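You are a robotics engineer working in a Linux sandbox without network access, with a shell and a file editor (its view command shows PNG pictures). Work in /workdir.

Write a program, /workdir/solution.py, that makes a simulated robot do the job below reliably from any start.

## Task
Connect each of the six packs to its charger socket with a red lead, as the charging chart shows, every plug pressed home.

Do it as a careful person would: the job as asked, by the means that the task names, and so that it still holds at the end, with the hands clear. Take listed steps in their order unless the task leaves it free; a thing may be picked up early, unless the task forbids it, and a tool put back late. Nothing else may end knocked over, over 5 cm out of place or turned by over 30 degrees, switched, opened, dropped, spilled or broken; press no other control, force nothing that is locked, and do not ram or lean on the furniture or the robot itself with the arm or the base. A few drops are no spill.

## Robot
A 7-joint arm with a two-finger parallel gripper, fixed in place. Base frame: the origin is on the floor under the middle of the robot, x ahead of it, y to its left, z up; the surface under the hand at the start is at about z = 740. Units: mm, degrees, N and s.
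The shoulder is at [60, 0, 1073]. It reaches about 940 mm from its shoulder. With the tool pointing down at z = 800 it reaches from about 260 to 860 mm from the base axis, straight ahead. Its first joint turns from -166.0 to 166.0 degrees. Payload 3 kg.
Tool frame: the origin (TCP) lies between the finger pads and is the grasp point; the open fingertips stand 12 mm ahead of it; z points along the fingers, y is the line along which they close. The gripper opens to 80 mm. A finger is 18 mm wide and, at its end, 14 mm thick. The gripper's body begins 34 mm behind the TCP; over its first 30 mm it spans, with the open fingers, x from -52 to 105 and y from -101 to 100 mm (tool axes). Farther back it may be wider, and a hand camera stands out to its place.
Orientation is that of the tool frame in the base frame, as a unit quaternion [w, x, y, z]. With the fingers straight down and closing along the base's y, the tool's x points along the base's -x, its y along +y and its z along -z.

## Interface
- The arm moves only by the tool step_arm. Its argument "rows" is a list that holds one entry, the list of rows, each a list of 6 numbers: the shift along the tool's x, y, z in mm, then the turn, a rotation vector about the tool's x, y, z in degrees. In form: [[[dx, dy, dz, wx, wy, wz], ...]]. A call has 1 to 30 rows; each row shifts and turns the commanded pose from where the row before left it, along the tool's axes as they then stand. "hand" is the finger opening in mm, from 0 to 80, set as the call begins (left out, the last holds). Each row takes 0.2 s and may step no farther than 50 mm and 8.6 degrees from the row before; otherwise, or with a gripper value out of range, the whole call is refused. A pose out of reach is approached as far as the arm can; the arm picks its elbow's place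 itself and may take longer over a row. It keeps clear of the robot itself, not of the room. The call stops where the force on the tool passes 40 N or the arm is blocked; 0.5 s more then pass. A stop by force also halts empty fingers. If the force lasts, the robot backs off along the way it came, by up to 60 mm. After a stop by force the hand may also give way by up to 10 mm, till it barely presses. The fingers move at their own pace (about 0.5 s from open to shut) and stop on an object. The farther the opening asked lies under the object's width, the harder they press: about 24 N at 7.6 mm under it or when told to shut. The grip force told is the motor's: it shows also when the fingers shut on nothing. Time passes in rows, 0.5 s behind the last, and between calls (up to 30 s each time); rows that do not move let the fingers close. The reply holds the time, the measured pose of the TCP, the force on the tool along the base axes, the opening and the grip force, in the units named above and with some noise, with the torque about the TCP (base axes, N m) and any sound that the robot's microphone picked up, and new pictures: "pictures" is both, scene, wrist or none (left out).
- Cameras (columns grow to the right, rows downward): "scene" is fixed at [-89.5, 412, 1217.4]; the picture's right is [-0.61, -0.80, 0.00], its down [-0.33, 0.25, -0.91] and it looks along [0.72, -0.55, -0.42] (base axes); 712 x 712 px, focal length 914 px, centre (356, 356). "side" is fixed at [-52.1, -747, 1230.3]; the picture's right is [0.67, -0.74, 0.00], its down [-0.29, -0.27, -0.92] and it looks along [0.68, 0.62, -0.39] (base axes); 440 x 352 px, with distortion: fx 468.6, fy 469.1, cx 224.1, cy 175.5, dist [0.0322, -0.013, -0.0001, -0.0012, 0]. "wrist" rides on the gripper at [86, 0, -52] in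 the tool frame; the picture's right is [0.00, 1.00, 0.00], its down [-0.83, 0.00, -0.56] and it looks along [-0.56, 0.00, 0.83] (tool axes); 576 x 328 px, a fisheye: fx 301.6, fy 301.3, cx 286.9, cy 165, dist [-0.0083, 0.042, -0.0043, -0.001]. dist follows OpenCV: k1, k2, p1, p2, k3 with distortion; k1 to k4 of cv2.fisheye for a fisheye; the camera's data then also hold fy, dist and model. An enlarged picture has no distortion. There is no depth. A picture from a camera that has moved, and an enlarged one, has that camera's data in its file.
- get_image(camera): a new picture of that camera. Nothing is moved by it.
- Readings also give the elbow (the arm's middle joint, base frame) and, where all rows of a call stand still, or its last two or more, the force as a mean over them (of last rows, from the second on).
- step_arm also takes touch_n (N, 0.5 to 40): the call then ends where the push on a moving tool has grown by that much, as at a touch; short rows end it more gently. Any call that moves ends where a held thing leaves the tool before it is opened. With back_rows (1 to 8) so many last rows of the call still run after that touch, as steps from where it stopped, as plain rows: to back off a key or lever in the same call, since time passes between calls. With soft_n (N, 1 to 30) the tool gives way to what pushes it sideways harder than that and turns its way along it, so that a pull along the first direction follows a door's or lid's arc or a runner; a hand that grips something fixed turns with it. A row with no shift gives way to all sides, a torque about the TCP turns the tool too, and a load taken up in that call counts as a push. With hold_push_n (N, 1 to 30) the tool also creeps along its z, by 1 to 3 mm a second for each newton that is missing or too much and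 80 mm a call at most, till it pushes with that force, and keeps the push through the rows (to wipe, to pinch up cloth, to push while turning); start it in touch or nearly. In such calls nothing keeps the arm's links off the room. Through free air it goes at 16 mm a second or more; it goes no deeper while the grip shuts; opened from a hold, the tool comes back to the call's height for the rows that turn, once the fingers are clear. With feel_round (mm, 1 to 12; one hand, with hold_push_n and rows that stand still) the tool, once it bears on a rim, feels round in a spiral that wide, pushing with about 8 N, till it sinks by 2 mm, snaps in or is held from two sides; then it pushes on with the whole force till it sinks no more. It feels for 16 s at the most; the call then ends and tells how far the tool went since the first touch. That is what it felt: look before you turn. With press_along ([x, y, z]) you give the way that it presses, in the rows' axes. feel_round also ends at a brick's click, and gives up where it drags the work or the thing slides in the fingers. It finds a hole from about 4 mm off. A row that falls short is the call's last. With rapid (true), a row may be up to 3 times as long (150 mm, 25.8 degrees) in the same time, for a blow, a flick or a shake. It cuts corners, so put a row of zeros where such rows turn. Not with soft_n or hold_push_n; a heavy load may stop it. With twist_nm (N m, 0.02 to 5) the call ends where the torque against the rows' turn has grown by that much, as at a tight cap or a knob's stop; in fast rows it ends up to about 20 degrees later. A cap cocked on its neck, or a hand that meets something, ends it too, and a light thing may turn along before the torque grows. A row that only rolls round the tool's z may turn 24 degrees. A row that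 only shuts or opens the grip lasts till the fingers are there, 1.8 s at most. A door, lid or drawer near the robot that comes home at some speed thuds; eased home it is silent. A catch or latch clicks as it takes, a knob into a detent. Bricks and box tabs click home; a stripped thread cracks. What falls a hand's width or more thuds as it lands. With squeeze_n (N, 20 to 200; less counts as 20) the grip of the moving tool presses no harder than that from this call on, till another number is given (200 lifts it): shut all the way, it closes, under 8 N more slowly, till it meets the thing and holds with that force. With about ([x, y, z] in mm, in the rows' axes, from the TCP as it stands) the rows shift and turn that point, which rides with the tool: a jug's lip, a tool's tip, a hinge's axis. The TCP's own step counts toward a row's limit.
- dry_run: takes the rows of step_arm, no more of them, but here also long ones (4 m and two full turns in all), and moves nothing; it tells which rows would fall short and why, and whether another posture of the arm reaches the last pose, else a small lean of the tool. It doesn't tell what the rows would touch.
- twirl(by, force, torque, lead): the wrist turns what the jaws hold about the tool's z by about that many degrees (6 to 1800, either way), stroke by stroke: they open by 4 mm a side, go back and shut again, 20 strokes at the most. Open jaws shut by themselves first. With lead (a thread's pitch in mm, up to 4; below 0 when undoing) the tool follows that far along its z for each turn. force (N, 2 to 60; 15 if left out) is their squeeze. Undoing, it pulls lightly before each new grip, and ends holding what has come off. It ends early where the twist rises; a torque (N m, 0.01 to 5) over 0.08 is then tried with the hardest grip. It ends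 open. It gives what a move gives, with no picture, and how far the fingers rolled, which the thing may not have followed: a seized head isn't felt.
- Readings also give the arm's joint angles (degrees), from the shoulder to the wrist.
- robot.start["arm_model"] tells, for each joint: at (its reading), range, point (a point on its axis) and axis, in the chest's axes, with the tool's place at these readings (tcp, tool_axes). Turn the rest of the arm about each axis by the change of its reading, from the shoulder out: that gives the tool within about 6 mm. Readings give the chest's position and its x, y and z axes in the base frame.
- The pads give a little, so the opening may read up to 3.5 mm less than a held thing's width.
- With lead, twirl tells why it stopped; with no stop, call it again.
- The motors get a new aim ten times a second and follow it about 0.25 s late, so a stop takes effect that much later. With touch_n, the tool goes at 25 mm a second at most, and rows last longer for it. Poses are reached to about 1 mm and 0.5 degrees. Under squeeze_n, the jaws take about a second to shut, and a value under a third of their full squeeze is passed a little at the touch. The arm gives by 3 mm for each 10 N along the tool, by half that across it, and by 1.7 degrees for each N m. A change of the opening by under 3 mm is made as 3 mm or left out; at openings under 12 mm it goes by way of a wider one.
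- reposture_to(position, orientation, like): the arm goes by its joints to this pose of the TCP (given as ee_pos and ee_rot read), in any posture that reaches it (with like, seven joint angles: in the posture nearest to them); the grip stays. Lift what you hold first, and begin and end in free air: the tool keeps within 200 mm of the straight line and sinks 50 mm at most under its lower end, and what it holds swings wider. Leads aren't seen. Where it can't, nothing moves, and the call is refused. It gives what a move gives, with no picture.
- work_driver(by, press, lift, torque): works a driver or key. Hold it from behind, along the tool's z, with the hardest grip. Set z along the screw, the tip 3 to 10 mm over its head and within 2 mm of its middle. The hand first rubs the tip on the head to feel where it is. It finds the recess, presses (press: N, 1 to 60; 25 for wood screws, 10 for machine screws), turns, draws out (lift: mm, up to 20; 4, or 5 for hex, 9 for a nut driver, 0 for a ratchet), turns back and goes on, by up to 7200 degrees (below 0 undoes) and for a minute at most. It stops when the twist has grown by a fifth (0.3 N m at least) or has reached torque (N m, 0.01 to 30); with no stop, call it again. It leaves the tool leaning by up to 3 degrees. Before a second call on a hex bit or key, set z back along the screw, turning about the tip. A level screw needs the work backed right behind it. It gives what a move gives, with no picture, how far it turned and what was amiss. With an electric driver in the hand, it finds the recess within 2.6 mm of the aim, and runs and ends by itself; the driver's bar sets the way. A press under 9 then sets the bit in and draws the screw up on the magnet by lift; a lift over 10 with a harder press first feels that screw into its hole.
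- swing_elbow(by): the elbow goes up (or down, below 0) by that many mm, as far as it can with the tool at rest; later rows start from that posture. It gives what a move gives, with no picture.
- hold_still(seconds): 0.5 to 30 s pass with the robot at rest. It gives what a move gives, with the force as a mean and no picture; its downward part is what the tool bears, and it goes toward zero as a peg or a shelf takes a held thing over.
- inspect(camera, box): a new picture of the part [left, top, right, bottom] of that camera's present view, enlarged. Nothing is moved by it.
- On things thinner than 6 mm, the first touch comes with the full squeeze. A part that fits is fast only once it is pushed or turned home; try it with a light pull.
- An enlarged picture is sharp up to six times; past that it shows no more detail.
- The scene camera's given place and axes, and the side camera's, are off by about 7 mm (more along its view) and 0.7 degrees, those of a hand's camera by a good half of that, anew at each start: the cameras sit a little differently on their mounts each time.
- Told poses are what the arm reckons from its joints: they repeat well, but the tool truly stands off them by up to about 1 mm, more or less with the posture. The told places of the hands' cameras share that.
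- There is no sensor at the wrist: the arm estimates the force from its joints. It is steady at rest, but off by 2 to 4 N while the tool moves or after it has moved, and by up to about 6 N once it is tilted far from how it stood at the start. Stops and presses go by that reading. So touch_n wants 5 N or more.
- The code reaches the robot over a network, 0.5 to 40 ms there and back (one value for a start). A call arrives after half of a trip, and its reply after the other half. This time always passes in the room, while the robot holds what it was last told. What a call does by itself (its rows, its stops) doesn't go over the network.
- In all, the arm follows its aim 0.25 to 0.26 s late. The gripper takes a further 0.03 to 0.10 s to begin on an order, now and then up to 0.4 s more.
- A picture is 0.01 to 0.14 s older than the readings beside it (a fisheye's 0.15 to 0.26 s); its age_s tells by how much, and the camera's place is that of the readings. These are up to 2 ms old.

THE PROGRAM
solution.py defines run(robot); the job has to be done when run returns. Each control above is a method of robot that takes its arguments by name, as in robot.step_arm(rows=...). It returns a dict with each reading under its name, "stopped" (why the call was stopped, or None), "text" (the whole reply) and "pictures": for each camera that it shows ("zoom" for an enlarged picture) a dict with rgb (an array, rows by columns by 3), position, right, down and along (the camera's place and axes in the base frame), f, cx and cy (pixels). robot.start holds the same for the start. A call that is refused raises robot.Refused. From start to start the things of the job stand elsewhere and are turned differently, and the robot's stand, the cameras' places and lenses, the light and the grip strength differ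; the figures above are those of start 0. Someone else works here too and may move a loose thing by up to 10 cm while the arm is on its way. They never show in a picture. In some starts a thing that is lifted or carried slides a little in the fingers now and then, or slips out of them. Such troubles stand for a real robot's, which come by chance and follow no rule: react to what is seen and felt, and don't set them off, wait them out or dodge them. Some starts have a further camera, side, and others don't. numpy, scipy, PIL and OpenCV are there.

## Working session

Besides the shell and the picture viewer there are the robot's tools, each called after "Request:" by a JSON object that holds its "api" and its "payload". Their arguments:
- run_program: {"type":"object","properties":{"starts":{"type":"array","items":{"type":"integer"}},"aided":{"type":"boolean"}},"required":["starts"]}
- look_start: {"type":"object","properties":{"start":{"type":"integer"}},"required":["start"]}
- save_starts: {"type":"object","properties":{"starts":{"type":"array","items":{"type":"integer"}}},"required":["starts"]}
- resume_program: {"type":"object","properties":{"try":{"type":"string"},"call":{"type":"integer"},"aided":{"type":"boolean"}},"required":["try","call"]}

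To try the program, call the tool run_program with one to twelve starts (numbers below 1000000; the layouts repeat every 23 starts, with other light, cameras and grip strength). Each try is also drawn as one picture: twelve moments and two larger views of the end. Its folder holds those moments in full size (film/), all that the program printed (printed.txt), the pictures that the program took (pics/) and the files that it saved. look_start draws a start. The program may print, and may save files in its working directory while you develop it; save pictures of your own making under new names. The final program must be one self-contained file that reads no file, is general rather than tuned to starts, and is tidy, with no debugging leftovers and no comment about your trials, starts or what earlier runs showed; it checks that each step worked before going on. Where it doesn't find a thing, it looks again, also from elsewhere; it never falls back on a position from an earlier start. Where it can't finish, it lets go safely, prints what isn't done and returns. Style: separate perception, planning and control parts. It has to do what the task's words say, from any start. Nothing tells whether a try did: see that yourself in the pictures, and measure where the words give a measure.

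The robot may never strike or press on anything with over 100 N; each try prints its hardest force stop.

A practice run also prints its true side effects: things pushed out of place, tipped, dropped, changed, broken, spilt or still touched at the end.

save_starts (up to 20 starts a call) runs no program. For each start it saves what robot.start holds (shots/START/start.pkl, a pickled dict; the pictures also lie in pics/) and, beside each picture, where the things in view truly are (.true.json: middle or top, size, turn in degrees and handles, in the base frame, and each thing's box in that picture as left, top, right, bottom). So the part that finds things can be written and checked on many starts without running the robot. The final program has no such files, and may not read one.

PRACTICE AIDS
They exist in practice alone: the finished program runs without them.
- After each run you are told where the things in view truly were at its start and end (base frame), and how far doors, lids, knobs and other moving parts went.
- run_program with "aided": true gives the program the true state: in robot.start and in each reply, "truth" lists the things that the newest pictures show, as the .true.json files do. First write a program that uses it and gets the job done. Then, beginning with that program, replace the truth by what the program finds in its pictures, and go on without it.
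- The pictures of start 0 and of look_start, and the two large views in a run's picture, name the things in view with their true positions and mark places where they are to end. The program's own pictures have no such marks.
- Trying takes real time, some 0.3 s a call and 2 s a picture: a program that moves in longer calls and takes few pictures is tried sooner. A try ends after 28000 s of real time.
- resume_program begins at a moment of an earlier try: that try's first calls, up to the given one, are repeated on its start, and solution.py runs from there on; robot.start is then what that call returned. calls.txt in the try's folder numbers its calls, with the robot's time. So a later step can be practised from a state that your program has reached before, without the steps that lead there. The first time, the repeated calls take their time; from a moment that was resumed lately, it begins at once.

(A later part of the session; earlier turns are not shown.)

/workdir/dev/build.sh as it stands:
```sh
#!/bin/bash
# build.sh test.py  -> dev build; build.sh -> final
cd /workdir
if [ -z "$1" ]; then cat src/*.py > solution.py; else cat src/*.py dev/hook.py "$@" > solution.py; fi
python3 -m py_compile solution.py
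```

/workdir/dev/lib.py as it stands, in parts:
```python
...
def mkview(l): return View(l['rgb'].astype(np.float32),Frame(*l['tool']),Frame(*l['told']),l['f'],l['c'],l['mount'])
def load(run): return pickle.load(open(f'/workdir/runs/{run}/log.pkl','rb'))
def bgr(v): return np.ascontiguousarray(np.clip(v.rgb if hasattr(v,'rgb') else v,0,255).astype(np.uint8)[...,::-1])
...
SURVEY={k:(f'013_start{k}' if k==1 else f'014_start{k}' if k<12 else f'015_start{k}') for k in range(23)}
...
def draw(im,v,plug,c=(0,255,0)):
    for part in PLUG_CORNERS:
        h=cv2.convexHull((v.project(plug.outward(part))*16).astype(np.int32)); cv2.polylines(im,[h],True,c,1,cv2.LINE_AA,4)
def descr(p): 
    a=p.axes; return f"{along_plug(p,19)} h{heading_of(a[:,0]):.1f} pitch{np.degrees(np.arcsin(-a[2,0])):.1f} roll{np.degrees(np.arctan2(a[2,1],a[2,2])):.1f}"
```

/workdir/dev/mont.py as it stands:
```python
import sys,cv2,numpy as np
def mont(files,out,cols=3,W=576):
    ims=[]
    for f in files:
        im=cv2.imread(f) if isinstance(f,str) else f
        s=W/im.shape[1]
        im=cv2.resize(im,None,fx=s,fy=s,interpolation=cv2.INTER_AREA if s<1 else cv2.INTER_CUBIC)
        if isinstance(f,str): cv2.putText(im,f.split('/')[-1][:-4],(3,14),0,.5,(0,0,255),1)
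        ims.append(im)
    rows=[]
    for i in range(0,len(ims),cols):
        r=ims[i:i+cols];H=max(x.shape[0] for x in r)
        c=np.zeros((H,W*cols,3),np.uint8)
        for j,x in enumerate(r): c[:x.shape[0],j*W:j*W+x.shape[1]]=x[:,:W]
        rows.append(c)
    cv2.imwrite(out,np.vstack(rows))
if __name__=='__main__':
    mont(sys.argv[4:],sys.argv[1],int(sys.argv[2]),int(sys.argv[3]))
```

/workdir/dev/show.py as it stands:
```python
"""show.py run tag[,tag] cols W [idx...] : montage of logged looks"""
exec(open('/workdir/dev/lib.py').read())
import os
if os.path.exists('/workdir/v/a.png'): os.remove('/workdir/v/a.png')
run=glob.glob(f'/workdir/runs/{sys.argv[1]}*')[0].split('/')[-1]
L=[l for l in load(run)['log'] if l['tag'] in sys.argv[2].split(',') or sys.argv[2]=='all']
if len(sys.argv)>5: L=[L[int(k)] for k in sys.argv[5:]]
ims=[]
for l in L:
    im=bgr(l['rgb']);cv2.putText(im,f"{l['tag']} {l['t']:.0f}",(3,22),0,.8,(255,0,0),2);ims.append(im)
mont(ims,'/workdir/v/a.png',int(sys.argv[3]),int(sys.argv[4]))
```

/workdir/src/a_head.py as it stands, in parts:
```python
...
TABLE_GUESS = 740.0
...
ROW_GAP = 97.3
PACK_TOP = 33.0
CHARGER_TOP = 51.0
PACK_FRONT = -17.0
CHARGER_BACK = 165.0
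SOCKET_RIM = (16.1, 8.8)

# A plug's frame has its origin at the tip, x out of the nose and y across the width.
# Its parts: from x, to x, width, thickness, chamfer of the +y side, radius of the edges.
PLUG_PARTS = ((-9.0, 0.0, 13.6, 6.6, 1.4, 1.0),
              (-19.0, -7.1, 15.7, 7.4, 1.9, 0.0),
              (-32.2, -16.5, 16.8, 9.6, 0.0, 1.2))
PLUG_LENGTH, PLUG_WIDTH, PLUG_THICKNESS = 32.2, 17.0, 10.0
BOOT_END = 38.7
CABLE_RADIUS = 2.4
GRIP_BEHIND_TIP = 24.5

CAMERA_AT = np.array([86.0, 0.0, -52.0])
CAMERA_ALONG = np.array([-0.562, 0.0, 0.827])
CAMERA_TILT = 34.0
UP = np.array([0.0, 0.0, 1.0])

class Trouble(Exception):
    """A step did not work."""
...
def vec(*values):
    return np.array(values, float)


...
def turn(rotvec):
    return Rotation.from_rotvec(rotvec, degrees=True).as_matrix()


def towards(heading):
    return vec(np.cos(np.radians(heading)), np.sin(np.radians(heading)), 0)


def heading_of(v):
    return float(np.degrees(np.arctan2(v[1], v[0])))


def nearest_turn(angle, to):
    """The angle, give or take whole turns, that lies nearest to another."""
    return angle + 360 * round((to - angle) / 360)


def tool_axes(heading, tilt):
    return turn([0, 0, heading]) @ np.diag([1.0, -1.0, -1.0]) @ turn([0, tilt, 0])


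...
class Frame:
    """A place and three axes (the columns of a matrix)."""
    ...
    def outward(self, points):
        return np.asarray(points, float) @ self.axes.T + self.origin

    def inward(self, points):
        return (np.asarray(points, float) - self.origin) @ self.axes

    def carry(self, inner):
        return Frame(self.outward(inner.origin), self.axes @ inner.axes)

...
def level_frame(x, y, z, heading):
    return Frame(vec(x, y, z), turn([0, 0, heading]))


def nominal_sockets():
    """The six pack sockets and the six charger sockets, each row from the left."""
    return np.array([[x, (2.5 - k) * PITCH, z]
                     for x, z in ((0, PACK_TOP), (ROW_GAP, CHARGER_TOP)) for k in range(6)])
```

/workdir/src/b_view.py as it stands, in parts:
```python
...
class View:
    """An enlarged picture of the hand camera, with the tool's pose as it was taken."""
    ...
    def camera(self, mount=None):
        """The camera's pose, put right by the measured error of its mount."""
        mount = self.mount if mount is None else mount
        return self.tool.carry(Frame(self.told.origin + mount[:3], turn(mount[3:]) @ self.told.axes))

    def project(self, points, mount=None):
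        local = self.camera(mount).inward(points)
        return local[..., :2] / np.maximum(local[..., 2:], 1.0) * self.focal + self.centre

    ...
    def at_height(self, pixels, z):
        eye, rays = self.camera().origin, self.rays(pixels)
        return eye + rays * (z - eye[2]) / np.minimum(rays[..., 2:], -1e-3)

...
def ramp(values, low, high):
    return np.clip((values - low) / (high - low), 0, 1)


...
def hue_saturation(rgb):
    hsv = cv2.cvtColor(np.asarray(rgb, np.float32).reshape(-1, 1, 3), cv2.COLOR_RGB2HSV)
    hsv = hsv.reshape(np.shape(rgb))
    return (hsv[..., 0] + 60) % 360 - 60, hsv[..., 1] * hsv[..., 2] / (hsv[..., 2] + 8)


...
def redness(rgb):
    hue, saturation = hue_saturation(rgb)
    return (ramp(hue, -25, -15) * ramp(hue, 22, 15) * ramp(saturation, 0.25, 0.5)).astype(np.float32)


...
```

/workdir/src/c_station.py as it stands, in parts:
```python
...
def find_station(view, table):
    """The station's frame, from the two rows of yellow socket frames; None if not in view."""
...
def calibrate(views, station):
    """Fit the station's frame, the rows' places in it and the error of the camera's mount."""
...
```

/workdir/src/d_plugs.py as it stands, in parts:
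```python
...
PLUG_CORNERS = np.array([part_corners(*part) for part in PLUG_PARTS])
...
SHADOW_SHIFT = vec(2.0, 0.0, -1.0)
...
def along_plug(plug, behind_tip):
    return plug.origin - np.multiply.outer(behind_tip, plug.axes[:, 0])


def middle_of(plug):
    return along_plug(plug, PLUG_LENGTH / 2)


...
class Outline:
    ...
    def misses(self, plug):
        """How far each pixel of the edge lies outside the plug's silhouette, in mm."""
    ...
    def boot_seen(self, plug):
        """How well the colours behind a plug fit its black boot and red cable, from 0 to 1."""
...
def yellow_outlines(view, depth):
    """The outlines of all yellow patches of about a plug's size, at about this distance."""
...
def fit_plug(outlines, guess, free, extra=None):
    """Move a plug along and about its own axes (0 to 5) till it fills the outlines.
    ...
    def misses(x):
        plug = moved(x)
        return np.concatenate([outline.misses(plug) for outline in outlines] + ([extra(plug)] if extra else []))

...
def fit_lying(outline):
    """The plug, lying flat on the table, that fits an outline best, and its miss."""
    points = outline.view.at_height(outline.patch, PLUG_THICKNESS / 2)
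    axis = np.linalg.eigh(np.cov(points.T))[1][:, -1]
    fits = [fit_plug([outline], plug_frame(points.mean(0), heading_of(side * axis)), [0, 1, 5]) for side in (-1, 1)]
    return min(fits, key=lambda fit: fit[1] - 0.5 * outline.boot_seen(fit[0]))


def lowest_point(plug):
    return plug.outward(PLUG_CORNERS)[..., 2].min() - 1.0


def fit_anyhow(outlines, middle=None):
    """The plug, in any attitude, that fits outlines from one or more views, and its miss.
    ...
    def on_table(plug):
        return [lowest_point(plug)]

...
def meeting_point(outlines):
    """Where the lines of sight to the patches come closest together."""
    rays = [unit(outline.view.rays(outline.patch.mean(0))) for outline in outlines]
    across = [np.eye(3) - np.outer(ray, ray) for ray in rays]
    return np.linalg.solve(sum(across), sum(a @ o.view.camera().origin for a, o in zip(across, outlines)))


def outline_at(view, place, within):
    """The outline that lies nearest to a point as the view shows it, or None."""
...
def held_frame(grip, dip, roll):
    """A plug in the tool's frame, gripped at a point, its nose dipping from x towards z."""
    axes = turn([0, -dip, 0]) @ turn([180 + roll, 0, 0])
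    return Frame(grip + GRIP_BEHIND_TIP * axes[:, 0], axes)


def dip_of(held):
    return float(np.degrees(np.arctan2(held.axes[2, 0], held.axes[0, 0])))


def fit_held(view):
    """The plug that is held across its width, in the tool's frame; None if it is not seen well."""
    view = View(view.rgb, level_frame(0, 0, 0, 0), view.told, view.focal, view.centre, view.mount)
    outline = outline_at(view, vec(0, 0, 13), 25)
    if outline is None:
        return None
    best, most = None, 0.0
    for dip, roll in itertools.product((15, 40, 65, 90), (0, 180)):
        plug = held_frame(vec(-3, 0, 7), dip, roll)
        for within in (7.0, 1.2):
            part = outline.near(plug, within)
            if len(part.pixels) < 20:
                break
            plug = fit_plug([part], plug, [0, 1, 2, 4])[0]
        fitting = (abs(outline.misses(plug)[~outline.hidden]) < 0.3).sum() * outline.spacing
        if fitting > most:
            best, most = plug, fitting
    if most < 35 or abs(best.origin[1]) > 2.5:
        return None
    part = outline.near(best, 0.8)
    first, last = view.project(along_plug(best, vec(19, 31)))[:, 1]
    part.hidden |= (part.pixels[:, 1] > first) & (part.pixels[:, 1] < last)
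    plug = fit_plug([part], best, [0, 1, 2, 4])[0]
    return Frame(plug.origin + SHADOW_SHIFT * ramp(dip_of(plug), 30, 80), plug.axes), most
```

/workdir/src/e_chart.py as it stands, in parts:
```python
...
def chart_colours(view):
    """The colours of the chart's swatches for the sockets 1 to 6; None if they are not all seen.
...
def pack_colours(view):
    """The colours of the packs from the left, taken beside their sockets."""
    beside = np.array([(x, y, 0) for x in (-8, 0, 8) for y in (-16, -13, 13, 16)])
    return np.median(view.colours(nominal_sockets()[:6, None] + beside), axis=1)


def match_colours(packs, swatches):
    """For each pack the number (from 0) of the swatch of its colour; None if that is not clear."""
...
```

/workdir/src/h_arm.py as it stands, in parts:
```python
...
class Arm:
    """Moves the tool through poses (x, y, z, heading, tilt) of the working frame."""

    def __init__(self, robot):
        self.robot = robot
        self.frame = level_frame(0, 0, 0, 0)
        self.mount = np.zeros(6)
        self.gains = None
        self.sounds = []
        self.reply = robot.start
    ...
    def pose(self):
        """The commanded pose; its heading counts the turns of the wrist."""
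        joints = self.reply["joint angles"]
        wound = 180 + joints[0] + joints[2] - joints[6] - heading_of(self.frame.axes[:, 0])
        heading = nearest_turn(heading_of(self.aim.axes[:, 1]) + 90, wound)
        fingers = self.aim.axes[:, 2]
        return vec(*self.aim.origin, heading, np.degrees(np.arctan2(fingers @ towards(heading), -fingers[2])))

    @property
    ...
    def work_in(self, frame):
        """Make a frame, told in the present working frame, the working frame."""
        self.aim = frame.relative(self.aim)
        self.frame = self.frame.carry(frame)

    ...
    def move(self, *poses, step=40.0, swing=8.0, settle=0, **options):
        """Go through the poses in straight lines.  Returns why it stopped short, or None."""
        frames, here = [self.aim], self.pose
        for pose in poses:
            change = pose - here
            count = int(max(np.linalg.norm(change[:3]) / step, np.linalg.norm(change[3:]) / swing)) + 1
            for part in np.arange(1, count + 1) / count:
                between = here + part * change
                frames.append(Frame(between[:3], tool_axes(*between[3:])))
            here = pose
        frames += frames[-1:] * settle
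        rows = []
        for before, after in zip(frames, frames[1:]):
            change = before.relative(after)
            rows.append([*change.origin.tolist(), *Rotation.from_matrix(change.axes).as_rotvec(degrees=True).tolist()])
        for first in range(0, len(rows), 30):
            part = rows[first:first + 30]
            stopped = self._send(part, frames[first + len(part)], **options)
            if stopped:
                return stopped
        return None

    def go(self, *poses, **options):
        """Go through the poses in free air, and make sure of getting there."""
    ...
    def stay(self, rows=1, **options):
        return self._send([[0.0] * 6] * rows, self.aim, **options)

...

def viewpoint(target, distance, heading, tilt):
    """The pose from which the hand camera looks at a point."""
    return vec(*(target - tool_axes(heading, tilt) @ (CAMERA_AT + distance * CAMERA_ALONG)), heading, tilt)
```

```bash
cd /workdir
python3 - <<'EOF'
s=open('src/a_head.py').read()
s=s.replace('''def tool_axes(heading, tilt):
    return turn([0, 0, heading]) @ np.diag([1.0, -1.0, -1.0]) @ turn([0, tilt, 0])
''','''def tool_axes(heading, tilt=0.0, lean=0.0):
    return Rotation.from_euler("ZYX", [heading, -tilt, 180 + lean], degrees=True).as_matrix()


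def pose_at(place, heading, tilt=0.0, lean=0.0):
    return vec(*place, heading, tilt, lean)


def raised(pose, by):
    return pose + vec(0, 0, by, 0, 0, 0)


def at_level(pose, z):
    return raised(pose, z - pose[2])
''')
s=s.replace('''def nominal_sockets():''','''def tool_frame(pose):
    return Frame(pose[:3], tool_axes(*pose[3:]))


def nominal_sockets():''')
s=s.replace("GRIP_BEHIND_TIP = 24.5\n","CABLE_LENGTH = 215.0\nGRIP_BEHIND_TIP = 24.5\nHOME_DEPTH = 8.3\n")
s=s.replace('''CAMERA_TILT = 34.0
''','''SHOULDER = np.array([60.0, 0.0, 1073.0])
''')
open('src/a_head.py','w').write(s)

s=open('src/h_arm.py').read()
s=s.replace("poses (x, y, z, heading, tilt) of","poses (x, y, z, heading, tilt, lean) of")
s=s.replace('''        heading = nearest_turn(heading_of(self.aim.axes[:, 1]) + 90, wound)
        fingers = self.aim.axes[:, 2]
        return vec(*self.aim.origin, heading, np.degrees(np.arctan2(fingers @ towards(heading), -fingers[2])))
''','''        heading, dip, roll = Rotation.from_matrix(self.aim.axes).as_euler("ZYX", degrees=True)
        return pose_at(self.aim.origin, nearest_turn(heading, wound), -dip, roll % 360 - 180)
''')
s=s.replace('''            for part in np.arange(1, count + 1) / count:
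                between = here + part * change
                frames.append(Frame(between[:3], tool_axes(*between[3:])))
''','''            frames += [tool_frame(here + part * change) for part in np.arange(1, count + 1) / count]
''').replace("np.linalg.norm(change[3:]) / swing","abs(change[3:]).sum() / swing")
s=s[:s.index("\n\ndef viewpoint")]
s+='''
    def travel(self, goal, **options):
        """Go to a pose over the top of the leads."""
        here = self.pose
        way = [at_level(pose, TRAVEL_HEIGHT) for pose in (here, goal) if pose[2] < TRAVEL_HEIGHT]
        self.go(*way, goal, **options)
'''
open('src/h_arm.py','w').write("\n"+s)

s=open('src/d_plugs.py').read()
s=s[:s.index("def fit_held(view):")]+'''def across_width(held):
    return abs(held.axes[1, 1]) > 0.5


def fit_held(view, opening):
    """The plug between the fingers, in the tool's frame; None if it is not seen well."""
    view = View(view.rgb, level_frame(0, 0, 0, 0), view.told, view.focal, view.centre, view.mount)
    outline = outline_at(view, vec(0, 0, 13), 25)
    if outline is None:
        return None
    rolls, free = ((0, 180), [0, 1, 2, 4]) if opening > 12.5 else ((90, 270), [0, 1, 2, 5])
    best, most = None, 0.0
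    for dip, roll in itertools.product((15, 40, 65, 90), rolls):
        plug = held_frame(vec(-3, 0, 7), dip, roll)
        for within in (7.0, 1.2):
            part = outline.near(plug, within)
            if len(part.pixels) < 20:
                break
            plug = fit_plug([part], plug, free)[0]
        fitting = (abs(outline.misses(plug)[~outline.hidden]) < 0.3).sum() * outline.spacing
        if fitting > most:
            best, most = plug, fitting
    if most < 35 or abs(best.origin[1]) > 2.5:
        return None
    part = outline.near(best, 0.8)
    first, last = view.project(along_plug(best, vec(19, 31)))[:, 1]
    part.hidden |= (part.pixels[:, 1] > first) & (part.pixels[:, 1] < last)
    plug = fit_plug([part], best, free)[0]
    return Frame(plug.origin + SHADOW_SHIFT * ramp(dip_of(plug), 30, 80), plug.axes)
'''
open('src/d_plugs.py','w').write(s)
EOF
cat > src/f_cables.py <<'EOF'


# ---------------------------------------------------------------------------
# Perception: the leads
# ---------------------------------------------------------------------------

def behind_station(view, points):
    """Whether the lines of sight to these points meet the station."""
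    pixels = view.project(points)
    return np.any([box_distance(view.at_height(pixels, z), STATION_BOXES) < 2 for z in (6, 20, 33, 51)], axis=0)


def loose_plugs(view):
    """The plugs that lie or stand on the table, as well as one view tells."""
    plugs = []
    for outline in yellow_outlines(view, view.camera().origin[2]):
        place = view.at_height(outline.patch.mean(0), PLUG_THICKNESS / 2)
        if behind_station(view, place) or place[0] > WORK_REACH[0] or abs(place[1]) > WORK_REACH[1]:
            continue
        plug, miss = fit_lying(outline)
        if miss > 0.45 or outline.boot_seen(plug) < 0.65:
            plug, miss = fit_anyhow([outline])
        if miss < 0.9 and outline.boot_seen(plug) > 0.6:
            plugs.append(plug)
    return plugs


def cable_stretches(view):
    """Middles and headings of nearly straight stretches of the cables that lie on the table."""
    xs, ys = np.arange(-WORK_REACH[0], WORK_REACH[0]), np.arange(-WORK_REACH[1], WORK_REACH[1])
    grid = np.stack(np.broadcast_arrays(xs[:, None], ys, CABLE_RADIUS), -1)
    red = redness(view.colours(grid)) > 0.5
    depth = ndimage.distance_transform_edt(red)
    ridge = (depth >= 1.9) & (depth > ndimage.maximum_filter(depth, 3) - 0.5) & (ndimage.maximum_filter(depth, 13) < 4.2)
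    points = grid[ridge]
    points = points[~behind_station(view, points)]
    stretches = []
    for point in points:
        if any(np.linalg.norm(point - taken) < 10 for taken, _ in stretches[-40:]):
            continue
        near = points[np.linalg.norm(points - point, axis=1) < 13]
        if len(near) < 15:
            continue
        spread, axes = np.linalg.eigh(np.cov(near[:, :2].T))
        if spread[1] > 40 and spread[0] < 2.5:
            stretches.append((near.mean(0), heading_of(axes[:, 1])))
    return stretches


def clutter(view, points):
    """The share of these points of the table on which something lies."""
    colours = view.colours(points)
    dark = colours.max(-1) < 0.4 * np.median(view.rgb[::8, ::8, 1])
    hue, saturation = hue_saturation(colours)
    return float(np.mean(dark | (saturation > np.where(abs(hue - 210) < 25, 0.55, 0.3))))


def cable_between(view, first, second):
    """How long the red line is that joins two plugs in a view, in mm; infinite if none does."""
    ends = np.array([along_plug(plug, BOOT_END + 5) for plug in (first, second)])
    per_mm = view.focal / view.camera().inward(ends)[:, 2].mean()
    shrink = 1 / (2 * per_mm)
    red = cv2.resize(redness(view.rgb), None, fx=shrink, fy=shrink, interpolation=cv2.INTER_AREA) > 0.25
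    red = ndimage.binary_dilation(red)
    rows, columns = np.indices(red.shape)
    reached, goal = (np.hypot(columns - x, rows - y) < 4 for x, y in view.project(ends) * shrink)
    for step in range(int(CABLE_LENGTH * 0.65)):
        reached = ndimage.binary_dilation(reached, ndimage.generate_binary_structure(2, 1 + step % 2)) & red
        if (reached & goal).any():
            return 2.0 * step
    return np.inf
EOF
cat > src/g_plan.py <<'EOF'


# ---------------------------------------------------------------------------
# Planning: where the hand can be
# ---------------------------------------------------------------------------

def box_points(low, high, spacing):
    sides = [np.linspace(a, b, max(2, int((b - a) / spacing) + 1)) for a, b in zip(low, high)]
    return np.stack(np.meshgrid(*sides), -1).reshape(-1, 3)


HAND_BODY = np.concatenate([box_points(low, high, 10) for low, high in (
    ((-22, -102, -44), (22, 102, -34)), ((-32, -102, -100), (32, 102, -50)),
    ((-52, -20, -95), (-28, 20, -45)), ((73, -16, -70), (100, 16, -42)), ((-45, -45, -160), (45, 45, -100)))])
FINGER = np.concatenate([box_points((-9, 0, -6), (9, 14, 12), 4.5), box_points((-10, 6, -34), (10, 26, -16), 6)])
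PAD = box_points((-8.5, 0, -8.5), (8.5, 0, 8.5), 1)


def viewpoint(target, distance, heading, tilt):
    """The pose from which the hand camera looks at a point."""
    return pose_at(target - tool_axes(heading, tilt) @ (CAMERA_AT + distance * CAMERA_ALONG), heading, tilt)


class Site:
    """What is known of the station: its frame, its sockets and which of them hold a plug."""

    def __init__(self, frame, sockets):
        self.frame = frame
        self.sockets = sockets
        self.plugged = set()

    def plug_in(self, socket):
        """The frame of a plug that is home in a socket."""
        return Frame(self.sockets[socket] - HOME_DEPTH * UP, turn([0, 0, 90]) @ turn([0, 90, 0]))

    def headings(self, place):
        """The least and the greatest heading that the wrist allows at a place."""
        bearing = heading_of(self.frame.outward(place)) - heading_of(self.frame.axes[:, 0])
        return bearing + 70, bearing + 380

    def reaches(self, pose):
        tool = self.frame.carry(tool_frame(pose))
        wrist = tool.outward([0, 0, -207]) - 88 * towards(heading_of(tool.origin))
        least, greatest = self.headings(pose[:3])
        return np.linalg.norm(wrist - SHOULDER) < 695 and np.hypot(*tool.origin[:2]) > 285 and least <= pose[3] <= greatest

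    def room(self, pose, opening):
        """How far the hand keeps off the station and the plugs in it."""
        fingers = [(FINGER + [0, opening / 2, 0]) * [1, side, 1] for side in (-1, 1)]
        points = tool_frame(pose).outward(np.concatenate([HAND_BODY] + fingers))
        plugs = [(self.sockets[k] - [13, 10, 0], self.sockets[k] + [13, 10, 40]) for k in self.plugged]
        return box_distance(points[points[:, 2] < 130], STATION_BOXES + plugs).min()


def in_front(place):
    """Whether a place lies in the free part of the table, between the robot and the packs."""
    return -225 < place[0] < PACK_FRONT - 10 and abs(place[1]) < 215


# ---------------------------------------------------------------------------
# Planning: grasps
# ---------------------------------------------------------------------------

@dataclass
class Grasp:
    pose: np.ndarray
    opening: float
    width: float
    cost: float

    def swept(self):
        """Points just over the table that the fingers stand on or sweep as they shut."""
        strip = box_points((-10, self.width / 2 + 3, 0), (10, self.opening / 2 + 15, 0), 2)
        place = tool_frame(self.pose).outward([0, 0, 10])
        return level_frame(*place[:2], 3, self.pose[3]).outward(np.concatenate([strip, strip * [1, -1, 1]]))


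def fingertip_drop(axes, opening):
    """How far the lowest corner of the fingers lies under the TCP."""
    return abs(axes[2]) @ [9, opening / 2 + 14, 12]


def plug_grasps(plug, least_dip):
    """Ways to grip a plug with its nose dipping by at least so much in the hand, best first."""
    nose = plug.axes[:, 0]
    grasps = []
    for face, width, most_askew in ((1, PLUG_WIDTH, 20), (2, PLUG_THICKNESS, 30)):
        for swerve, lean in itertools.product(range(-48, 49, 6), (0, -12, 12)):
            heading = nearest_turn(heading_of(nose) + swerve, 225)
            pitch = np.degrees(np.arctan2(-nose[2], nose @ towards(heading)))
            tilt = np.clip(least_dip - pitch, 0, STEEPEST_TILT)
            axes = tool_axes(heading, tilt, lean)
            askew = np.degrees(np.arccos(min(1, abs(axes[:, 1] @ plug.axes[:, face]))))
            if askew > most_askew or pitch + tilt < least_dip - 8:
                continue
            opening = np.ptp(plug.outward(PLUG_CORNERS[1:]) @ axes[:, 1]) + 15
            place = along_plug(plug, 27) - axes @ [1, 0, 4]
            lift = max(0, fingertip_drop(axes, opening) + 0.4 - place[2])
            if lift < 8:
                place = place + lift * (UP + 0.25 * towards(heading))
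                cost = askew / most_askew + abs(swerve) / 60 + abs(lean) / 50 + lift / 20
                grasps.append(Grasp(pose_at(place, heading, tilt, lean), opening, width, cost))
    return sorted(grasps, key=lambda grasp: grasp.cost)


def cable_grasps(place, heading, opening):
    """Ways to pinch a cable that runs through a point along a heading, best first."""
    z = max(place[2] + 3, 12.4)
    return [Grasp(pose_at([*place[:2], z], nearest_turn(heading + swerve + back, 225)), opening, 2 * CABLE_RADIUS, abs(swerve) / 30)
            for swerve in (0, -15, 15, -30, 30) for back in (0, 180)]


def first_possible(site, grasps):
    return next((grasp for grasp in grasps if site.reaches(grasp.pose) and site.reaches(raised(grasp.pose, 120))
                 and site.room(grasp.pose, grasp.opening) > 3), None)


# ---------------------------------------------------------------------------
# Planning: paths with a plug in the hand
# ---------------------------------------------------------------------------

def swivel_path(held, spot, heading):
    """Poses that stand a held plug's tip on a spot of the table and turn the hand upright over it."""
    count = int((93 - dip_of(held)) / 4) + 2
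    step = turn([0, (dip_of(held) - 93) / count, 0])
    path = []
    for _ in range(count + 1):
        tilt = max(-32, dip_of(held) - (95 if across_width(held) else 92))
        axes = tool_axes(heading, tilt)
        under = -(held.outward(PLUG_CORNERS[0]) @ axes[2]).min() + 1
        path.append(pose_at([*(spot[:2] - (axes @ held.origin)[:2]), under - SWIVEL_LOAD], heading, tilt))
        pad = held.inward(PAD)
        touching = (abs(pad[:, 0] + GRIP_BEHIND_TIP) < 8) & (abs(pad[:, 1]) < 8.9) & (abs(pad[:, 2]) < 5.3)
        pivot = PAD[touching].mean(0) if touching.any() else vec(-5, 0, 5)
        held = Frame(pivot + step @ (held.origin - pivot), step @ held.axes)
    return path


def over_socket(held, socket, heading):
    """The pose that stands a held plug upright with its tip in the mouth of a socket."""
    tilt = dip_of(held) - 90
    return pose_at(socket - tool_axes(heading, tilt) @ held.origin, heading, tilt)


def tether_height(anchor, place):
    """How high the TCP may carry a plug whose lead is plugged in at the anchor."""
    apart = np.linalg.norm(place[:2] - anchor[:2])
    return min(anchor[2] + 20 + np.sqrt(max(138 ** 2 - max(apart - 15, 0) ** 2, 40 ** 2)), 170)


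def orbit(anchor, start, goal):
    """Poses that take the free plug round the plugged one, the hand turning along with the lead."""
    ends = [pose[:3] - anchor for pose in (start, goal)]
    first = nearest_turn(heading_of(ends[0]), 180)
    last = nearest_turn(heading_of(ends[1]), 0 if goal[3] < 180 else 360)
    radii = [np.linalg.norm(end[:2]) for end in ends]
    path = []
    for part in np.linspace(0, 1, 13)[1:]:
        azimuth = first + (last - first) * np.interp(part, [0, 0.2, 0.8, 1], [0, 0.08, 0.95, 1])
        place = anchor + towards(azimuth) * np.interp(part, [0, 0.25, 0.7, 1], [radii[0], 55, 55, radii[1]])
        angles = start[3:] + (goal[3:] - start[3:]) * min(1, part / 0.75)
        path.append(vec(*place[:2], tether_height(anchor, place), *angles))
    return path
EOF
python3 - <<'EOF'
s=open('/workdir/src/a_head.py').read()
s=s.replace("SOCKET_RIM = (16.1, 8.8)\n","""SOCKET_RIM = (16.1, 8.8)
# Lowest and highest corners of the packs, their strap, their plate, the charger, its feet and the chart.
STATION_BOXES = [((PACK_FRONT, -146, 0), (57, 146, PACK_TOP)), ((21, -160, 0), (31, 160, 40)),
                 ((-26, -163, 0), (66, 163, 4)), ((76, -153, 0), (CHARGER_BACK, 153, CHARGER_TOP)),
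                 ((108, -178, 0), (137, 178, 7)), ((275, -700, 0), (500, 400, 0.5))]
WORK_REACH = (330.0, 520.0)
""")
s=s.replace("UP = np.array","""TRAVEL_HEIGHT = 175.0
STEEPEST_TILT = 46.0
SWIVEL_LOAD = 3.8
UP = np.array""")
s=s.replace('''def tool_axes(''','''def box_distance(points, boxes):
    """How far each point lies from the nearest box; below zero inside it."""
    low, high = np.moveaxis(np.array(boxes, float), 1, 0)
    beyond = np.maximum(low - points[..., None, :], points[..., None, :] - high)
    return (np.linalg.norm(np.maximum(beyond, 0), axis=-1) + np.minimum(beyond.max(-1), 0)).min(-1)


def tool_axes(''')
open('/workdir/src/a_head.py','w').write(s)
EOF
python3 - <<'EOF'
exec(open('/workdir/dev/lib.py').read())
import time
print(np.allclose(tool_axes(200,20,0),turn([0,0,200])@np.diag([1.,-1,-1])@turn([0,20,0])),np.allclose(tool_axes(200,20,10),turn([0,0,200])@np.diag([1.,-1,-1])@turn([0,20,0])@turn([10,0,0])))
ims=[]
for k in (0,4,13):
    L=load(SURVEY[k])['log'];site=Site(Frame(*L[-1]['frame']),nominal_sockets())
    for v in [mkview(l) for l in L if l['tag']=='side']:
        t=time.time();P=loose_plugs(v);t1=time.time();C=cable_stretches(v);t2=time.time()
        im=bgr(v)
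        for p in P:
            g=first_possible(site,plug_grasps(p,15));draw(im,v,p,(0,255,0) if g else (255,0,0))
            if g: cv2.putText(im,f"{clutter(v,g.swept()):.2f}",tuple(v.project(p.origin).astype(int)),0,.5,(0,0,0),1)
        t3=time.time()
        for c,h in C:
            g=first_possible(site,cable_grasps(c,h,20))
            col=(255,0,0) if g is None else (0,255,0) if clutter(v,g.swept())<.02 else (0,255,255)
            cv2.circle(im,tuple(v.project(c).astype(int)),2,col,-1)
        print(k,len(P),len(C),np.diff([t,t1,t2,t3,time.time()]));ims.append(im)
mont(ims,'/workdir/v/a.png',3,440)
EOF
```

```text
True True
0 6 50 [0.34 0.19 0.05 0.23]
0 6 51 [1.12 0.16 0.05 0.17]
4 6 42 [0.63 0.14 0.05 0.21]
4 5 44 [0.88 0.18 0.05 0.21]
13 6 52 [0.37 0.17 0.05 0.2 ]
13 6 49 [1.5  0.19 0.04 0.14]
```

View /workdir/v/a.png

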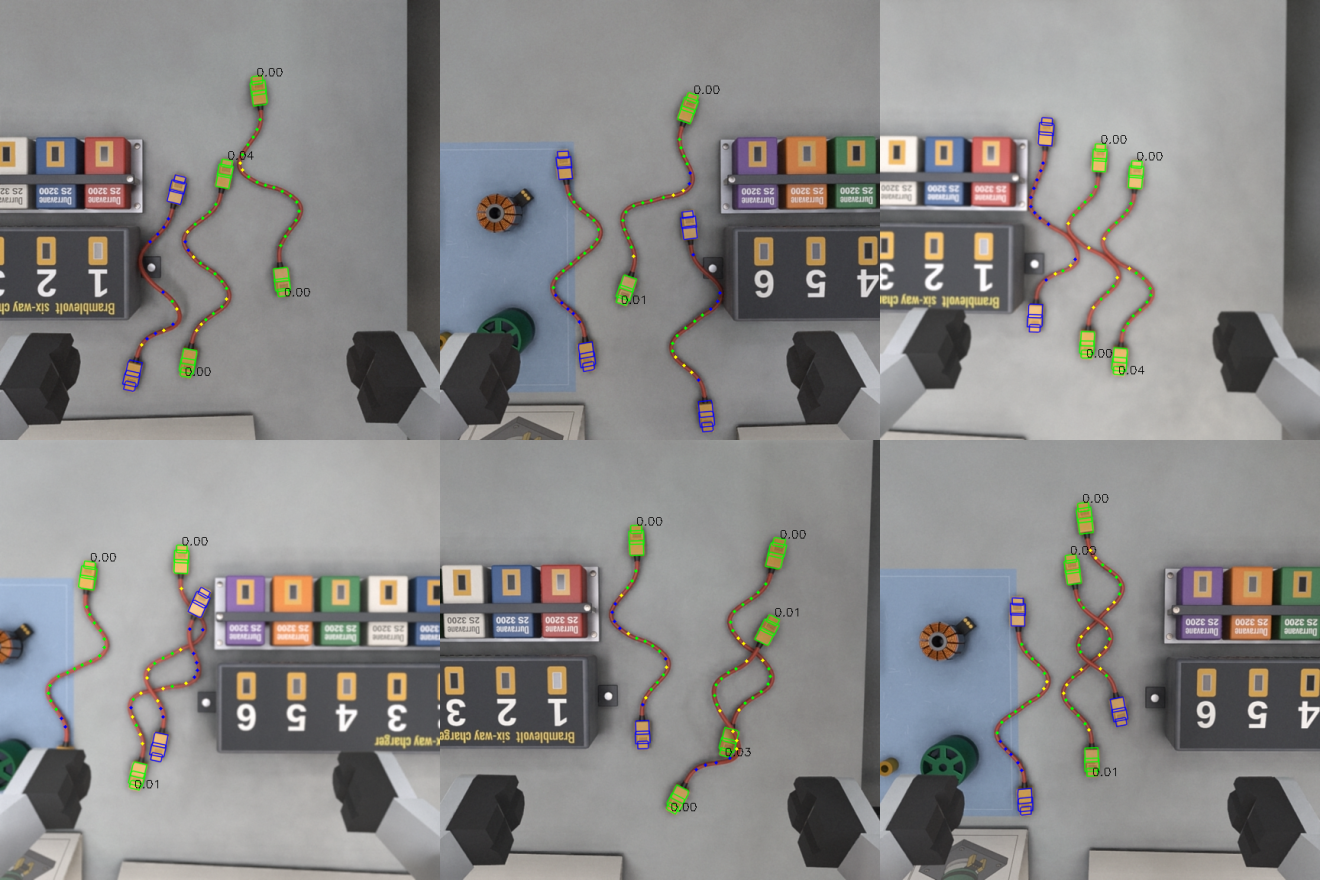

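```bash
cd /workdir; python3 - <<'EOF'
exec(open('/workdir/dev/lib.py').read())
for k,i in ((0,1),(0,0),(4,0),(13,1)):
    L=load(SURVEY[k])['log'];site=Site(Frame(*L[-1]['frame']),nominal_sockets())
    v=[mkview(l) for l in L if l['tag']=='side'][i]
    for p in loose_plugs(v):
        G=plug_grasps(p,15)
        if not first_possible(site,G) and p.origin[0]<100: print(k,descr(p),len(G),[(g.pose,g.opening.round(),site.reaches(g.pose),site.room(g.pose,g.opening).round(1)) for g in G[:1]])
EOF
```

```text
0 [   7.41 -329.61    2.03] h-176.4 pitch-8.8 roll13.9 0 []
0 [  74.55 -191.91    5.  ] h-173.5 pitch-0.0 roll0.0 7 [(array([  83.07, -190.94,   14.32,  186.48,   15.  ,    0.  ]), np.float64(31.0), np.True_, np.float64(-9.5))]
0 [ 36.23 194.88   5.  ] h166.0 pitch-0.0 roll0.0 7 [(array([ 44.55, 192.82,  14.32, 166.04,  15.  ,   0.  ]), np.float64(31.0), np.True_, np.float64(-1.8))]
4 [-27.98 178.16   5.  ] h176.1 pitch-0.0 roll0.0 7 [(array([-19.42, 177.58,  14.32, 176.13,  15.  ,   0.  ]), np.float64(31.0), np.True_, np.float64(-5.8))]
13 [  27.17 -318.73    2.65] h179.4 pitch-1.8 roll12.7 0 []
```

```bash
cd /workdir; python3 - <<'EOF'
s=open('src/f_cables.py').read()
s=s.replace('''        if miss > 0.45 or outline.boot_seen(plug) < 0.65:
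            plug, miss = fit_anyhow([outline])
''','''        if miss > 0.45 or outline.boot_seen(plug) < 0.65:
            standing, its_miss = fit_anyhow([outline])
            if standing.axes[2, 0] < -0.25 and its_miss < 0.7 * miss:
                plug, miss = standing, its_miss
''')
open('src/f_cables.py','w').write(s)
s=open('src/d_plugs.py').read()
s=s.replace("return [lowest_point(plug)]","return [lowest_point(plug)] * 10")
open('src/d_plugs.py','w').write(s)
s=open('src/g_plan.py').read()
s=s.replace('''            if lift < 8:
                place = place + lift * (UP + 0.25 * towards(heading))
''','''            place = place + lift * (UP + 0.25 * towards(heading))
            if (along_plug(plug, 27) - place) @ axes[:, 2] < 11:
''')
open('src/g_plan.py','w').write(s)
EOF
cat > src/i_skills.py <<'EOF'


# ---------------------------------------------------------------------------
# Control: looking
# ---------------------------------------------------------------------------

def look_at(arm, site, target, distance, size, heading=180.0, tilt=30.0):
    """A view of a place, from as near to the wanted pose as the arm reaches."""
    heading = np.clip(heading, *np.add(site.headings(target), (12, -12)))
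    poses = (viewpoint(target, distance * nearer, heading + swerve, tilt - less)
             for nearer in (1, 0.9) for swerve in (0, -25, 25) for less in (0, 10, 20, 30, 40))
    pose = next((pose for pose in poses if site.reaches(pose)), None)
    if pose is None:
        raise Trouble("a place that has to be looked at is out of reach")
    arm.travel(pose, settle=3, hand=80)
    x, y, z = (target - tool_frame(pose).outward(CAMERA_AT)) @ tool_axes(*pose[3:])
    return arm.look(size)


def find_site(arm):
    """Look round till the station is found, and measure it."""
    scene = arm.robot.start["pictures"]["scene"]
    watched = scene["position"] + scene["along"] * (TABLE_GUESS - scene["position"][2]) / scene["along"][2]
    for swerve, away in itertools.product((0, 25, -25, 50, -50), (560, 480)):
        bearing = heading_of(watched) + swerve
        arm.move(viewpoint(towards(bearing) * away + UP * TABLE_GUESS, 410, 180 + bearing, 34), settle=2, hand=80)
        station = find_station(arm.look(440), TABLE_GUESS)
        if station is not None:
            arm.work_in(station)
            return measure_site(arm)
    raise Trouble("the charger and the packs are not to be seen")


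def measure_site(arm):
    """Measure the sockets, and with them the camera's mount, from all round."""
    for shift in (0, 25, -25):
        views = []
        for y, distance, heading, tilt in ((0, 320, 180, 34), (0, 280, 95, 34), (0, 240, 95, 0),
                                           (0, 280, 270, 40), (60, 190, 270, 0), (-70, 190, 270, 0)):
            arm.move(viewpoint(vec(ROW_GAP / 2, y + shift, 40), distance, heading, tilt), settle=3)
            views.append(arm.look(280))
        found = calibrate(views, level_frame(0, 0, 0, 0))
        if found is not None:
            arm.mount, station, sockets = found
            arm.work_in(station)
            return Site(arm.frame, sockets)
    raise Trouble("the sockets could not be measured")


def read_chart(arm, site):
    """For each pack the socket that the chart gives it."""
    for y, z in ((0, 300), (70, 330), (-70, 330), (0, 360)):
        packs = pack_colours(look_at(arm, site, vec(0, y / 2, PACK_TOP), z + 20, 328))
        arm.travel(pose_at((90, y, z), 180, -14), settle=3)
        swatches = chart_colours(arm.look(440))
        numbers = None if swatches is None else match_colours(packs, swatches)
        if numbers is not None:
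            return [6 + number for number in numbers]
    raise Trouble("the chart could not be read")


def measure_plug(arm, site, rough):
    """A plug's frame from two close views, given roughly where it is."""
    middle = middle_of(rough)
    heading = np.clip(nearest_turn(heading_of(rough.axes[:, 0]), 225), *np.add(site.headings(middle), (50, -50)))
    outlines = []
    for swerve in sorted((-38, 38), key=lambda swerve: abs(heading + swerve - arm.pose[3])):
        outline = outline_at(look_at(arm, site, middle, 275, 110, heading + swerve, 0), middle, 22)
        if outline is None:
            raise Trouble("a plug is no longer where it was seen")
        outlines.append(outline)
    plug, miss = fit_anyhow(outlines, meeting_point(outlines))
    if miss > 1.0 or not -3 < lowest_point(plug) < 70:
        raise Trouble("a plug is not seen clearly")
    return plug


def measure_held(arm):
    """The plug in the hand, in the tool's frame."""
    for _ in range(2):
        arm.stay(2)
        if arm.opening < 6.5:
            raise Trouble("the plug has slipped out of the fingers")
        held = fit_held(arm.look(138, at=(287, 259)), arm.opening)
        if held is not None:
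            return held
        arm.go(arm.pose + vec(-20, 0, 10, 0, 0, 0))
    raise Trouble("the plug in the hand is not seen clearly")


# ---------------------------------------------------------------------------
# Control: handling
# ---------------------------------------------------------------------------

def pick(arm, grasp):
    """Lower the open fingers round a thing and shut them on it."""
    arm.travel(raised(grasp.pose, 60), hand=grasp.opening)
    arm.go(raised(grasp.pose, 14), step=15)
    arm.move(grasp.pose, step=4, touch_n=7)
    if arm.tool.origin[2] > grasp.pose[2] + 4:
        raise Trouble("the fingers came down on something")
    arm.stay(4, hand=0)
    if not grasp.width - 3.5 < arm.opening < grasp.width + 3:
        raise Trouble("the fingers did not shut on what they were meant to")


def let_go(arm):
    """Open the fingers a little and take the hand straight up."""
    arm.stay(3, hand=min(arm.opening + 16, 80))
    arm.go(raised(arm.pose, 30), step=10)
    arm.go(at_level(arm.pose, max(arm.pose[2], TRAVEL_HEIGHT)), step=20)


def lay_out(arm, grasp):
    """Take a loose lead to the free part of the table and lay it down along the packs."""
    pick(arm, grasp)
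    by_plug = grasp.width > 2 * CABLE_RADIUS
    start, end = (120, -110) if by_plug else (-120, 80)
    x, y = grasp.pose[:2]
    heading = 270 if by_plug else grasp.pose[3]
    arm.go(at_level(grasp.pose, 90), pose_at((min(x, -150), y, 170), grasp.pose[3]),
           pose_at((-150, y * 0.7, 270), heading), pose_at((-135, start, 270), heading), step=22, settle=2)
    down = pose_at((-135, end, 0), heading, *grasp.pose[4:])
    down[2] = fingertip_drop(tool_frame(down).axes, arm.opening) + 1
    arm.go(raised(down, 14), step=18)
    arm.move(down, step=4, touch_n=7)
    let_go(arm)


def stand_up(arm, site):
    """Swivel the plug that has just been gripped upright in the fingers, with its tip on the table."""
    here = arm.pose
    choices = [(here[:3], here[3])] + [(vec(-120, y, 0), heading) for heading in (here[3], 180)
                                       for y in (np.clip(here[1], -130, 130),)]
    spot, heading = next((choice for choice in choices if all(
        site.room(pose_at((*choice[0][:2], 26), choice[1], tilt), 17) > 12 for tilt in (-32, 0))), choices[-1])
    lookout = pose_at((*spot[:2], 60), heading, 15)
    arm.go(at_level(here, 50), lookout, step=15)
    for _ in range(5):
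        held = measure_held(arm)
        if held.origin[2] < 24 and dip_of(held) > 60:
            break
        if dip_of(held) > 86:
            return held
        path = swivel_path(held, spot, heading)
        arm.go(raised(path[0], 14), step=15)
        arm.move(*path, step=3, swing=5)
        arm.go(raised(path[-1], 15), lookout, step=15)
    raise Trouble("the plug would not stand upright in the fingers")


def press_home(arm, mouth):
    """From above a socket, press the held plug in till it snaps home."""
    arm.go(raised(mouth, 4), step=12, settle=1)
    arm.sounds.clear()
    arm.move(raised(mouth, -8), step=3, touch_n=7)
    arm.stay(5, hold_push_n=27, feel_round=3)
    if "snap" not in arm.sounds and mouth[2] - arm.tool.origin[2] > 3:
        arm.move(raised(arm.pose, -13), step=2, touch_n=35)
    if "snap" not in arm.sounds:
        raise Trouble("a plug did not snap home")


def plug_into_pack(arm, site, held, pack):
    socket = site.sockets[pack]
    arm.go(at_level(arm.pose, 120), pose_at((-175, socket[1] - 20, 250), 270), step=25, settle=2)
    arm.go(pose_at((-60, socket[1] - 10, 90), 270), step=15)
    held = measure_held(arm)
    mouth = over_socket(held, socket, 270)
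    arm.go(raised(mouth, 20), step=12)
    press_home(arm, mouth)
    site.plugged.add(pack)
    let_go(arm)


def plug_into_charger(arm, site, held, pack, socket):
    anchor, target = site.sockets[pack], site.sockets[socket]
    heading = (270 if target[1] < anchor[1] else 90) if across_width(held) else 360
    mouth = over_socket(held, target, heading)
    arm.go(*orbit(anchor, arm.pose, mouth), step=12, swing=6)
    press_home(arm, mouth)
    site.plugged.add(socket)
    let_go(arm)
EOF
cat > src/j_job.py <<'EOF'


# ---------------------------------------------------------------------------
# The job
# ---------------------------------------------------------------------------

def best_hold(site, view, plugs):
    """The best way to take one of the loose leads in a view, and the plug if it is by a plug."""
    holds = []
    for plug in plugs:
        grasp = first_possible(site, plug_grasps(plug, 12))
        if grasp is not None and clutter(view, grasp.swept()) < 0.03:
            holds.append((grasp.cost + grasp.pose[0] / 100, grasp, plug))
    for place, heading in cable_stretches(view):
        grasp = first_possible(site, cable_grasps(place, heading, 20))
        if grasp is not None and clutter(view, grasp.swept()) < 0.02:
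            holds.append((2.5 + grasp.cost + grasp.pose[0] / 100, grasp, None))
    return min(holds, key=lambda hold: hold[0])[1:] if holds else (None, None)


def grip_steeply(arm, site, rough):
    """Grip a plug so that it can be stood upright; False if the hand has no room for that."""
    plug = measure_plug(arm, site, rough)
    grasp = first_possible(site, plug_grasps(plug, 48))
    if grasp is not None:
        pick(arm, grasp)
    return grasp is not None


def take_loose_lead(arm, site, side):
    for _ in range(4):
        view = look_at(arm, site, vec(-110, 0, 0), 370, 440)
        plugs = [plug for plug in loose_plugs(view) if in_front(middle_of(plug)) and abs(plug.origin[1]) < 165]
        for plug in sorted(plugs, key=lambda plug: plug.origin[1]):
            if first_possible(site, plug_grasps(plug, 48)) and grip_steeply(arm, site, plug):
                return
        grasp = None
        if plugs:
            grasp, plug = best_hold(site, view, plugs)
        for y in (side * 260, -side * 260):
            if grasp is None:
                view = look_at(arm, site, vec(50, y, 0), 370, 328)
                grasp, plug = best_hold(site, view, loose_plugs(view))
        if grasp is None:
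            raise Trouble("no loose lead is found")
        lay_out(arm, grasp)
    raise Trouble("no lead could be laid out")


def take_free_end(arm, site, pack):
    anchor = site.sockets[pack]
    view = look_at(arm, site, vec(-80, anchor[1] + 30, 20), 340, 328, tilt=20)
    plugs = [plug for plug in loose_plugs(view) if np.linalg.norm(plug.origin - anchor) < 260]
    lengths = [cable_between(view, site.plug_in(pack), plug) for plug in plugs]
    if not np.isfinite(lengths).any():
        raise Trouble("the free end of the lead is not found")
    if not grip_steeply(arm, site, plugs[int(np.argmin(lengths))]):
        raise Trouble("no room for the free end")


def connect(arm, site, pack, socket, side):
    take_loose_lead(arm, site, side)
    plug_into_pack(arm, site, stand_up(arm, site), pack)
    take_free_end(arm, site, pack)
    plug_into_charger(arm, site, stand_up(arm, site), pack, socket)


def run(robot):
    arm = Arm(robot)
    site = find_site(arm)
    chart = read_chart(arm, site)
    for pack, side in ((2, 1), (3, -1), (1, 1), (4, -1), (0, 1), (5, -1)):
        connect(arm, site, pack, chart[pack], side)
EOF
cat > dev/hook.py <<'EOF'

# ---- dev hooks
import pickle, time, sys, traceback
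LOG=[];G={}
SCENES=True
np.set_printoptions(precision=1,suppress=True,linewidth=200)
_look=Arm.look
def look(self,size,at=(288,164)):
    v=_look(self,size,at)
    f=sys._getframe(1);tag=f.f_code.co_name
    if tag=='look_at': tag=sys._getframe(2).f_code.co_name
    LOG.append(dict(tag=tag,t=self.reply['time_s'],jpg=cv2.imencode('.png',np.clip(v.rgb,0,255).astype(np.uint8))[1],tool=(v.tool.origin,v.tool.axes),told=(v.told.origin,v.told.axes),f=v.focal,c=v.centre,mount=v.mount.copy(),frame=(self.frame.origin,self.frame.axes),gains=self.gains,opening=self.opening,plugged=sorted(G['site'].plugged) if 'site' in G else []))
    G['arm']=self
    return v
Arm.look=look
def save(**extra):
    if 'site' in G: extra.update(sockets=G['site'].sockets)
    pickle.dump(dict(log=LOG,**extra),open('log.pkl','wb'))
def descr(p): 
    a=p.axes; return f"{along_plug(p,19)} h{heading_of(a[:,0]):.0f} p{np.degrees(np.arcsin(-a[2,0])):.0f} r{np.degrees(np.arctan2(a[2,1],a[2,2])):.0f}"
def say(*a): print(f"{G['arm'].reply['time_s']:.0f}s",*a)
def aided(arm): return arm.robot.start.get('truth') is not None
def truths(arm):
    if not aided(arm): return []
    return [(arm.frame.inward(t['centre']),t.get('yaw'),t.get('tilt')) for t in arm.robot.get_image(camera='scene').get('truth') or [] if 'plug' in t['name']]
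def near(arm,c):
    return ' '.join(f"err{c-p} tilt{t}" for p,y,t in truths(arm) if np.linalg.norm(p-c)<20)
def seats(arm):
    T=truths(arm);out=''
    for k in sorted(G['site'].plugged):
        c=along_plug(G['site'].plug_in(k),19)
        for p,y,t in T:
            if np.linalg.norm(p-c)<20: out+=f" {'pc'[k//6]}{k%6+1}:{(p-c)[2]:.1f}/{t}"
    return out
def scene(arm,tag='scene'):
    if not SCENES: return
    if 'cam' not in G: G['cam']=arm.robot.get_image(camera='scene')['pictures']['scene']
    c=G['cam']
    P=arm.frame.outward(vec(0,np.clip(arm.tool.origin[1],-150,150)*0.5,60))-c['position']
    u=np.array([P@c['right'],P@c['down']])/(P@c['along'])*c['f']+[c['cx'],c['cy']]
    u=np.clip(u,200,510).astype(int).tolist()
    pic=arm.robot.inspect(camera='scene',box=[u[0]-200,u[1]-200,u[0]+200,u[1]+200])['pictures']['zoom']
    LOG.append(dict(tag=tag,t=arm.reply['time_s'],jpg=cv2.imencode('.png',pic['rgb'])[1]))
def wrap(name,after=None,before=None):
    f=globals()[name]
    def g(*a,**k):
        if before: before(*a,**k)
        try: r=f(*a,**k)
        except Trouble as t:
            if not getattr(t,'seen',0): t.seen=1;say('TROUBLE in',name,t,G['arm'].pose,G['arm'].opening);scene(G['arm'],'trouble')
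            raise
        if after: after(r,*a,**k)
        return r
    globals()[name]=g
def _site(r,arm):
    G['site']=r;print('CAL=',(arm.mount.round(3).tolist(),arm.frame.origin.round(2).tolist(),round(heading_of(arm.frame.axes[:,0]),3),arm.gains.astype(float).round(4).tolist()),r.sockets[6:].mean(0))
wrap('measure_site',_site)
wrap('measure_plug',lambda r,arm,*a:say('plug',descr(r),near(arm,along_plug(r,19))))
wrap('measure_held',lambda r,arm:say(' held',r.origin,f"{dip_of(r):.0f}",'W' if across_width(r) else 'T',near(arm,arm.tool.outward(along_plug(r,19))) if dip_of(r)>80 else ''))
wrap('pick',lambda r,arm,g:say('pick',g.pose,'w',arm.opening,f"dz{arm.tool.origin[2]-g.pose[2]:.1f}"))
wrap('press_home',lambda r,arm,m:(say(' pressed',arm.tool.origin-m[:3],arm.pose[3:]-m[3:],arm.sounds),scene(arm,'pressed')))
wrap('plug_into_pack',lambda r,arm,site,h,k:(say(f'PACK {k+1}',seats(arm)),scene(arm,'pack')))
wrap('plug_into_charger',lambda r,arm,site,h,k,c:(say(f'CHARGER {c-5}',seats(arm),arm.sounds),scene(arm,'charger')))
for n in ('lay_out','stand_up','take_free_end','take_loose_lead'): wrap(n)
_run=run
def run(robot):
    try: _run(robot)
    finally: save()
def resume(robot,cal,plugged=()):
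    mount,origin,heading,gains=cal
    arm=Arm(robot);arm.mount=vec(*mount);arm.work_in(level_frame(*origin,heading));arm.gains=np.array(gains,np.float32)
    site=Site(arm.frame,nominal_sockets());site.plugged=set(plugged);G.update(arm=arm,site=site);return arm,site
EOF
python3 - <<'EOF'
s=open('/workdir/dev/lib.py').read()
s=s.replace("def load(run): return pickle.load(open(f'/workdir/runs/{run}/log.pkl','rb'))","""class Lazy(dict):
    def __missing__(self,k):
        if k=='rgb': return cv2.imdecode(self['jpg'],1)
        raise KeyError(k)
def load(run):
    D=pickle.load(open(glob.glob(f'/workdir/runs/{run}*')[0]+'/log.pkl','rb')) if '_' not in run else pickle.load(open(f'/workdir/runs/{run}/log.pkl','rb'))
    if isinstance(D,dict): D['log']=[Lazy(l) for l in D['log']]
    return D""")
open('/workdir/dev/lib.py','w').write(s)
s=open('/workdir/dev/show.py').read()
s=s.replace("run=glob.glob(f'/workdir/runs/{sys.argv[1]}*')[0].split('/')[-1]","run=sys.argv[1]")
open('/workdir/dev/show.py','w').write(s)
EOF
echo > dev/none.py; sed -i '/x, y, z = (target - tool_frame/d' src/i_skills.py; dev/build.sh dev/none.py; df -h /workdir | tail -1
```

```text
/dev/vda        252G  2.4G   79G   3% /
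```

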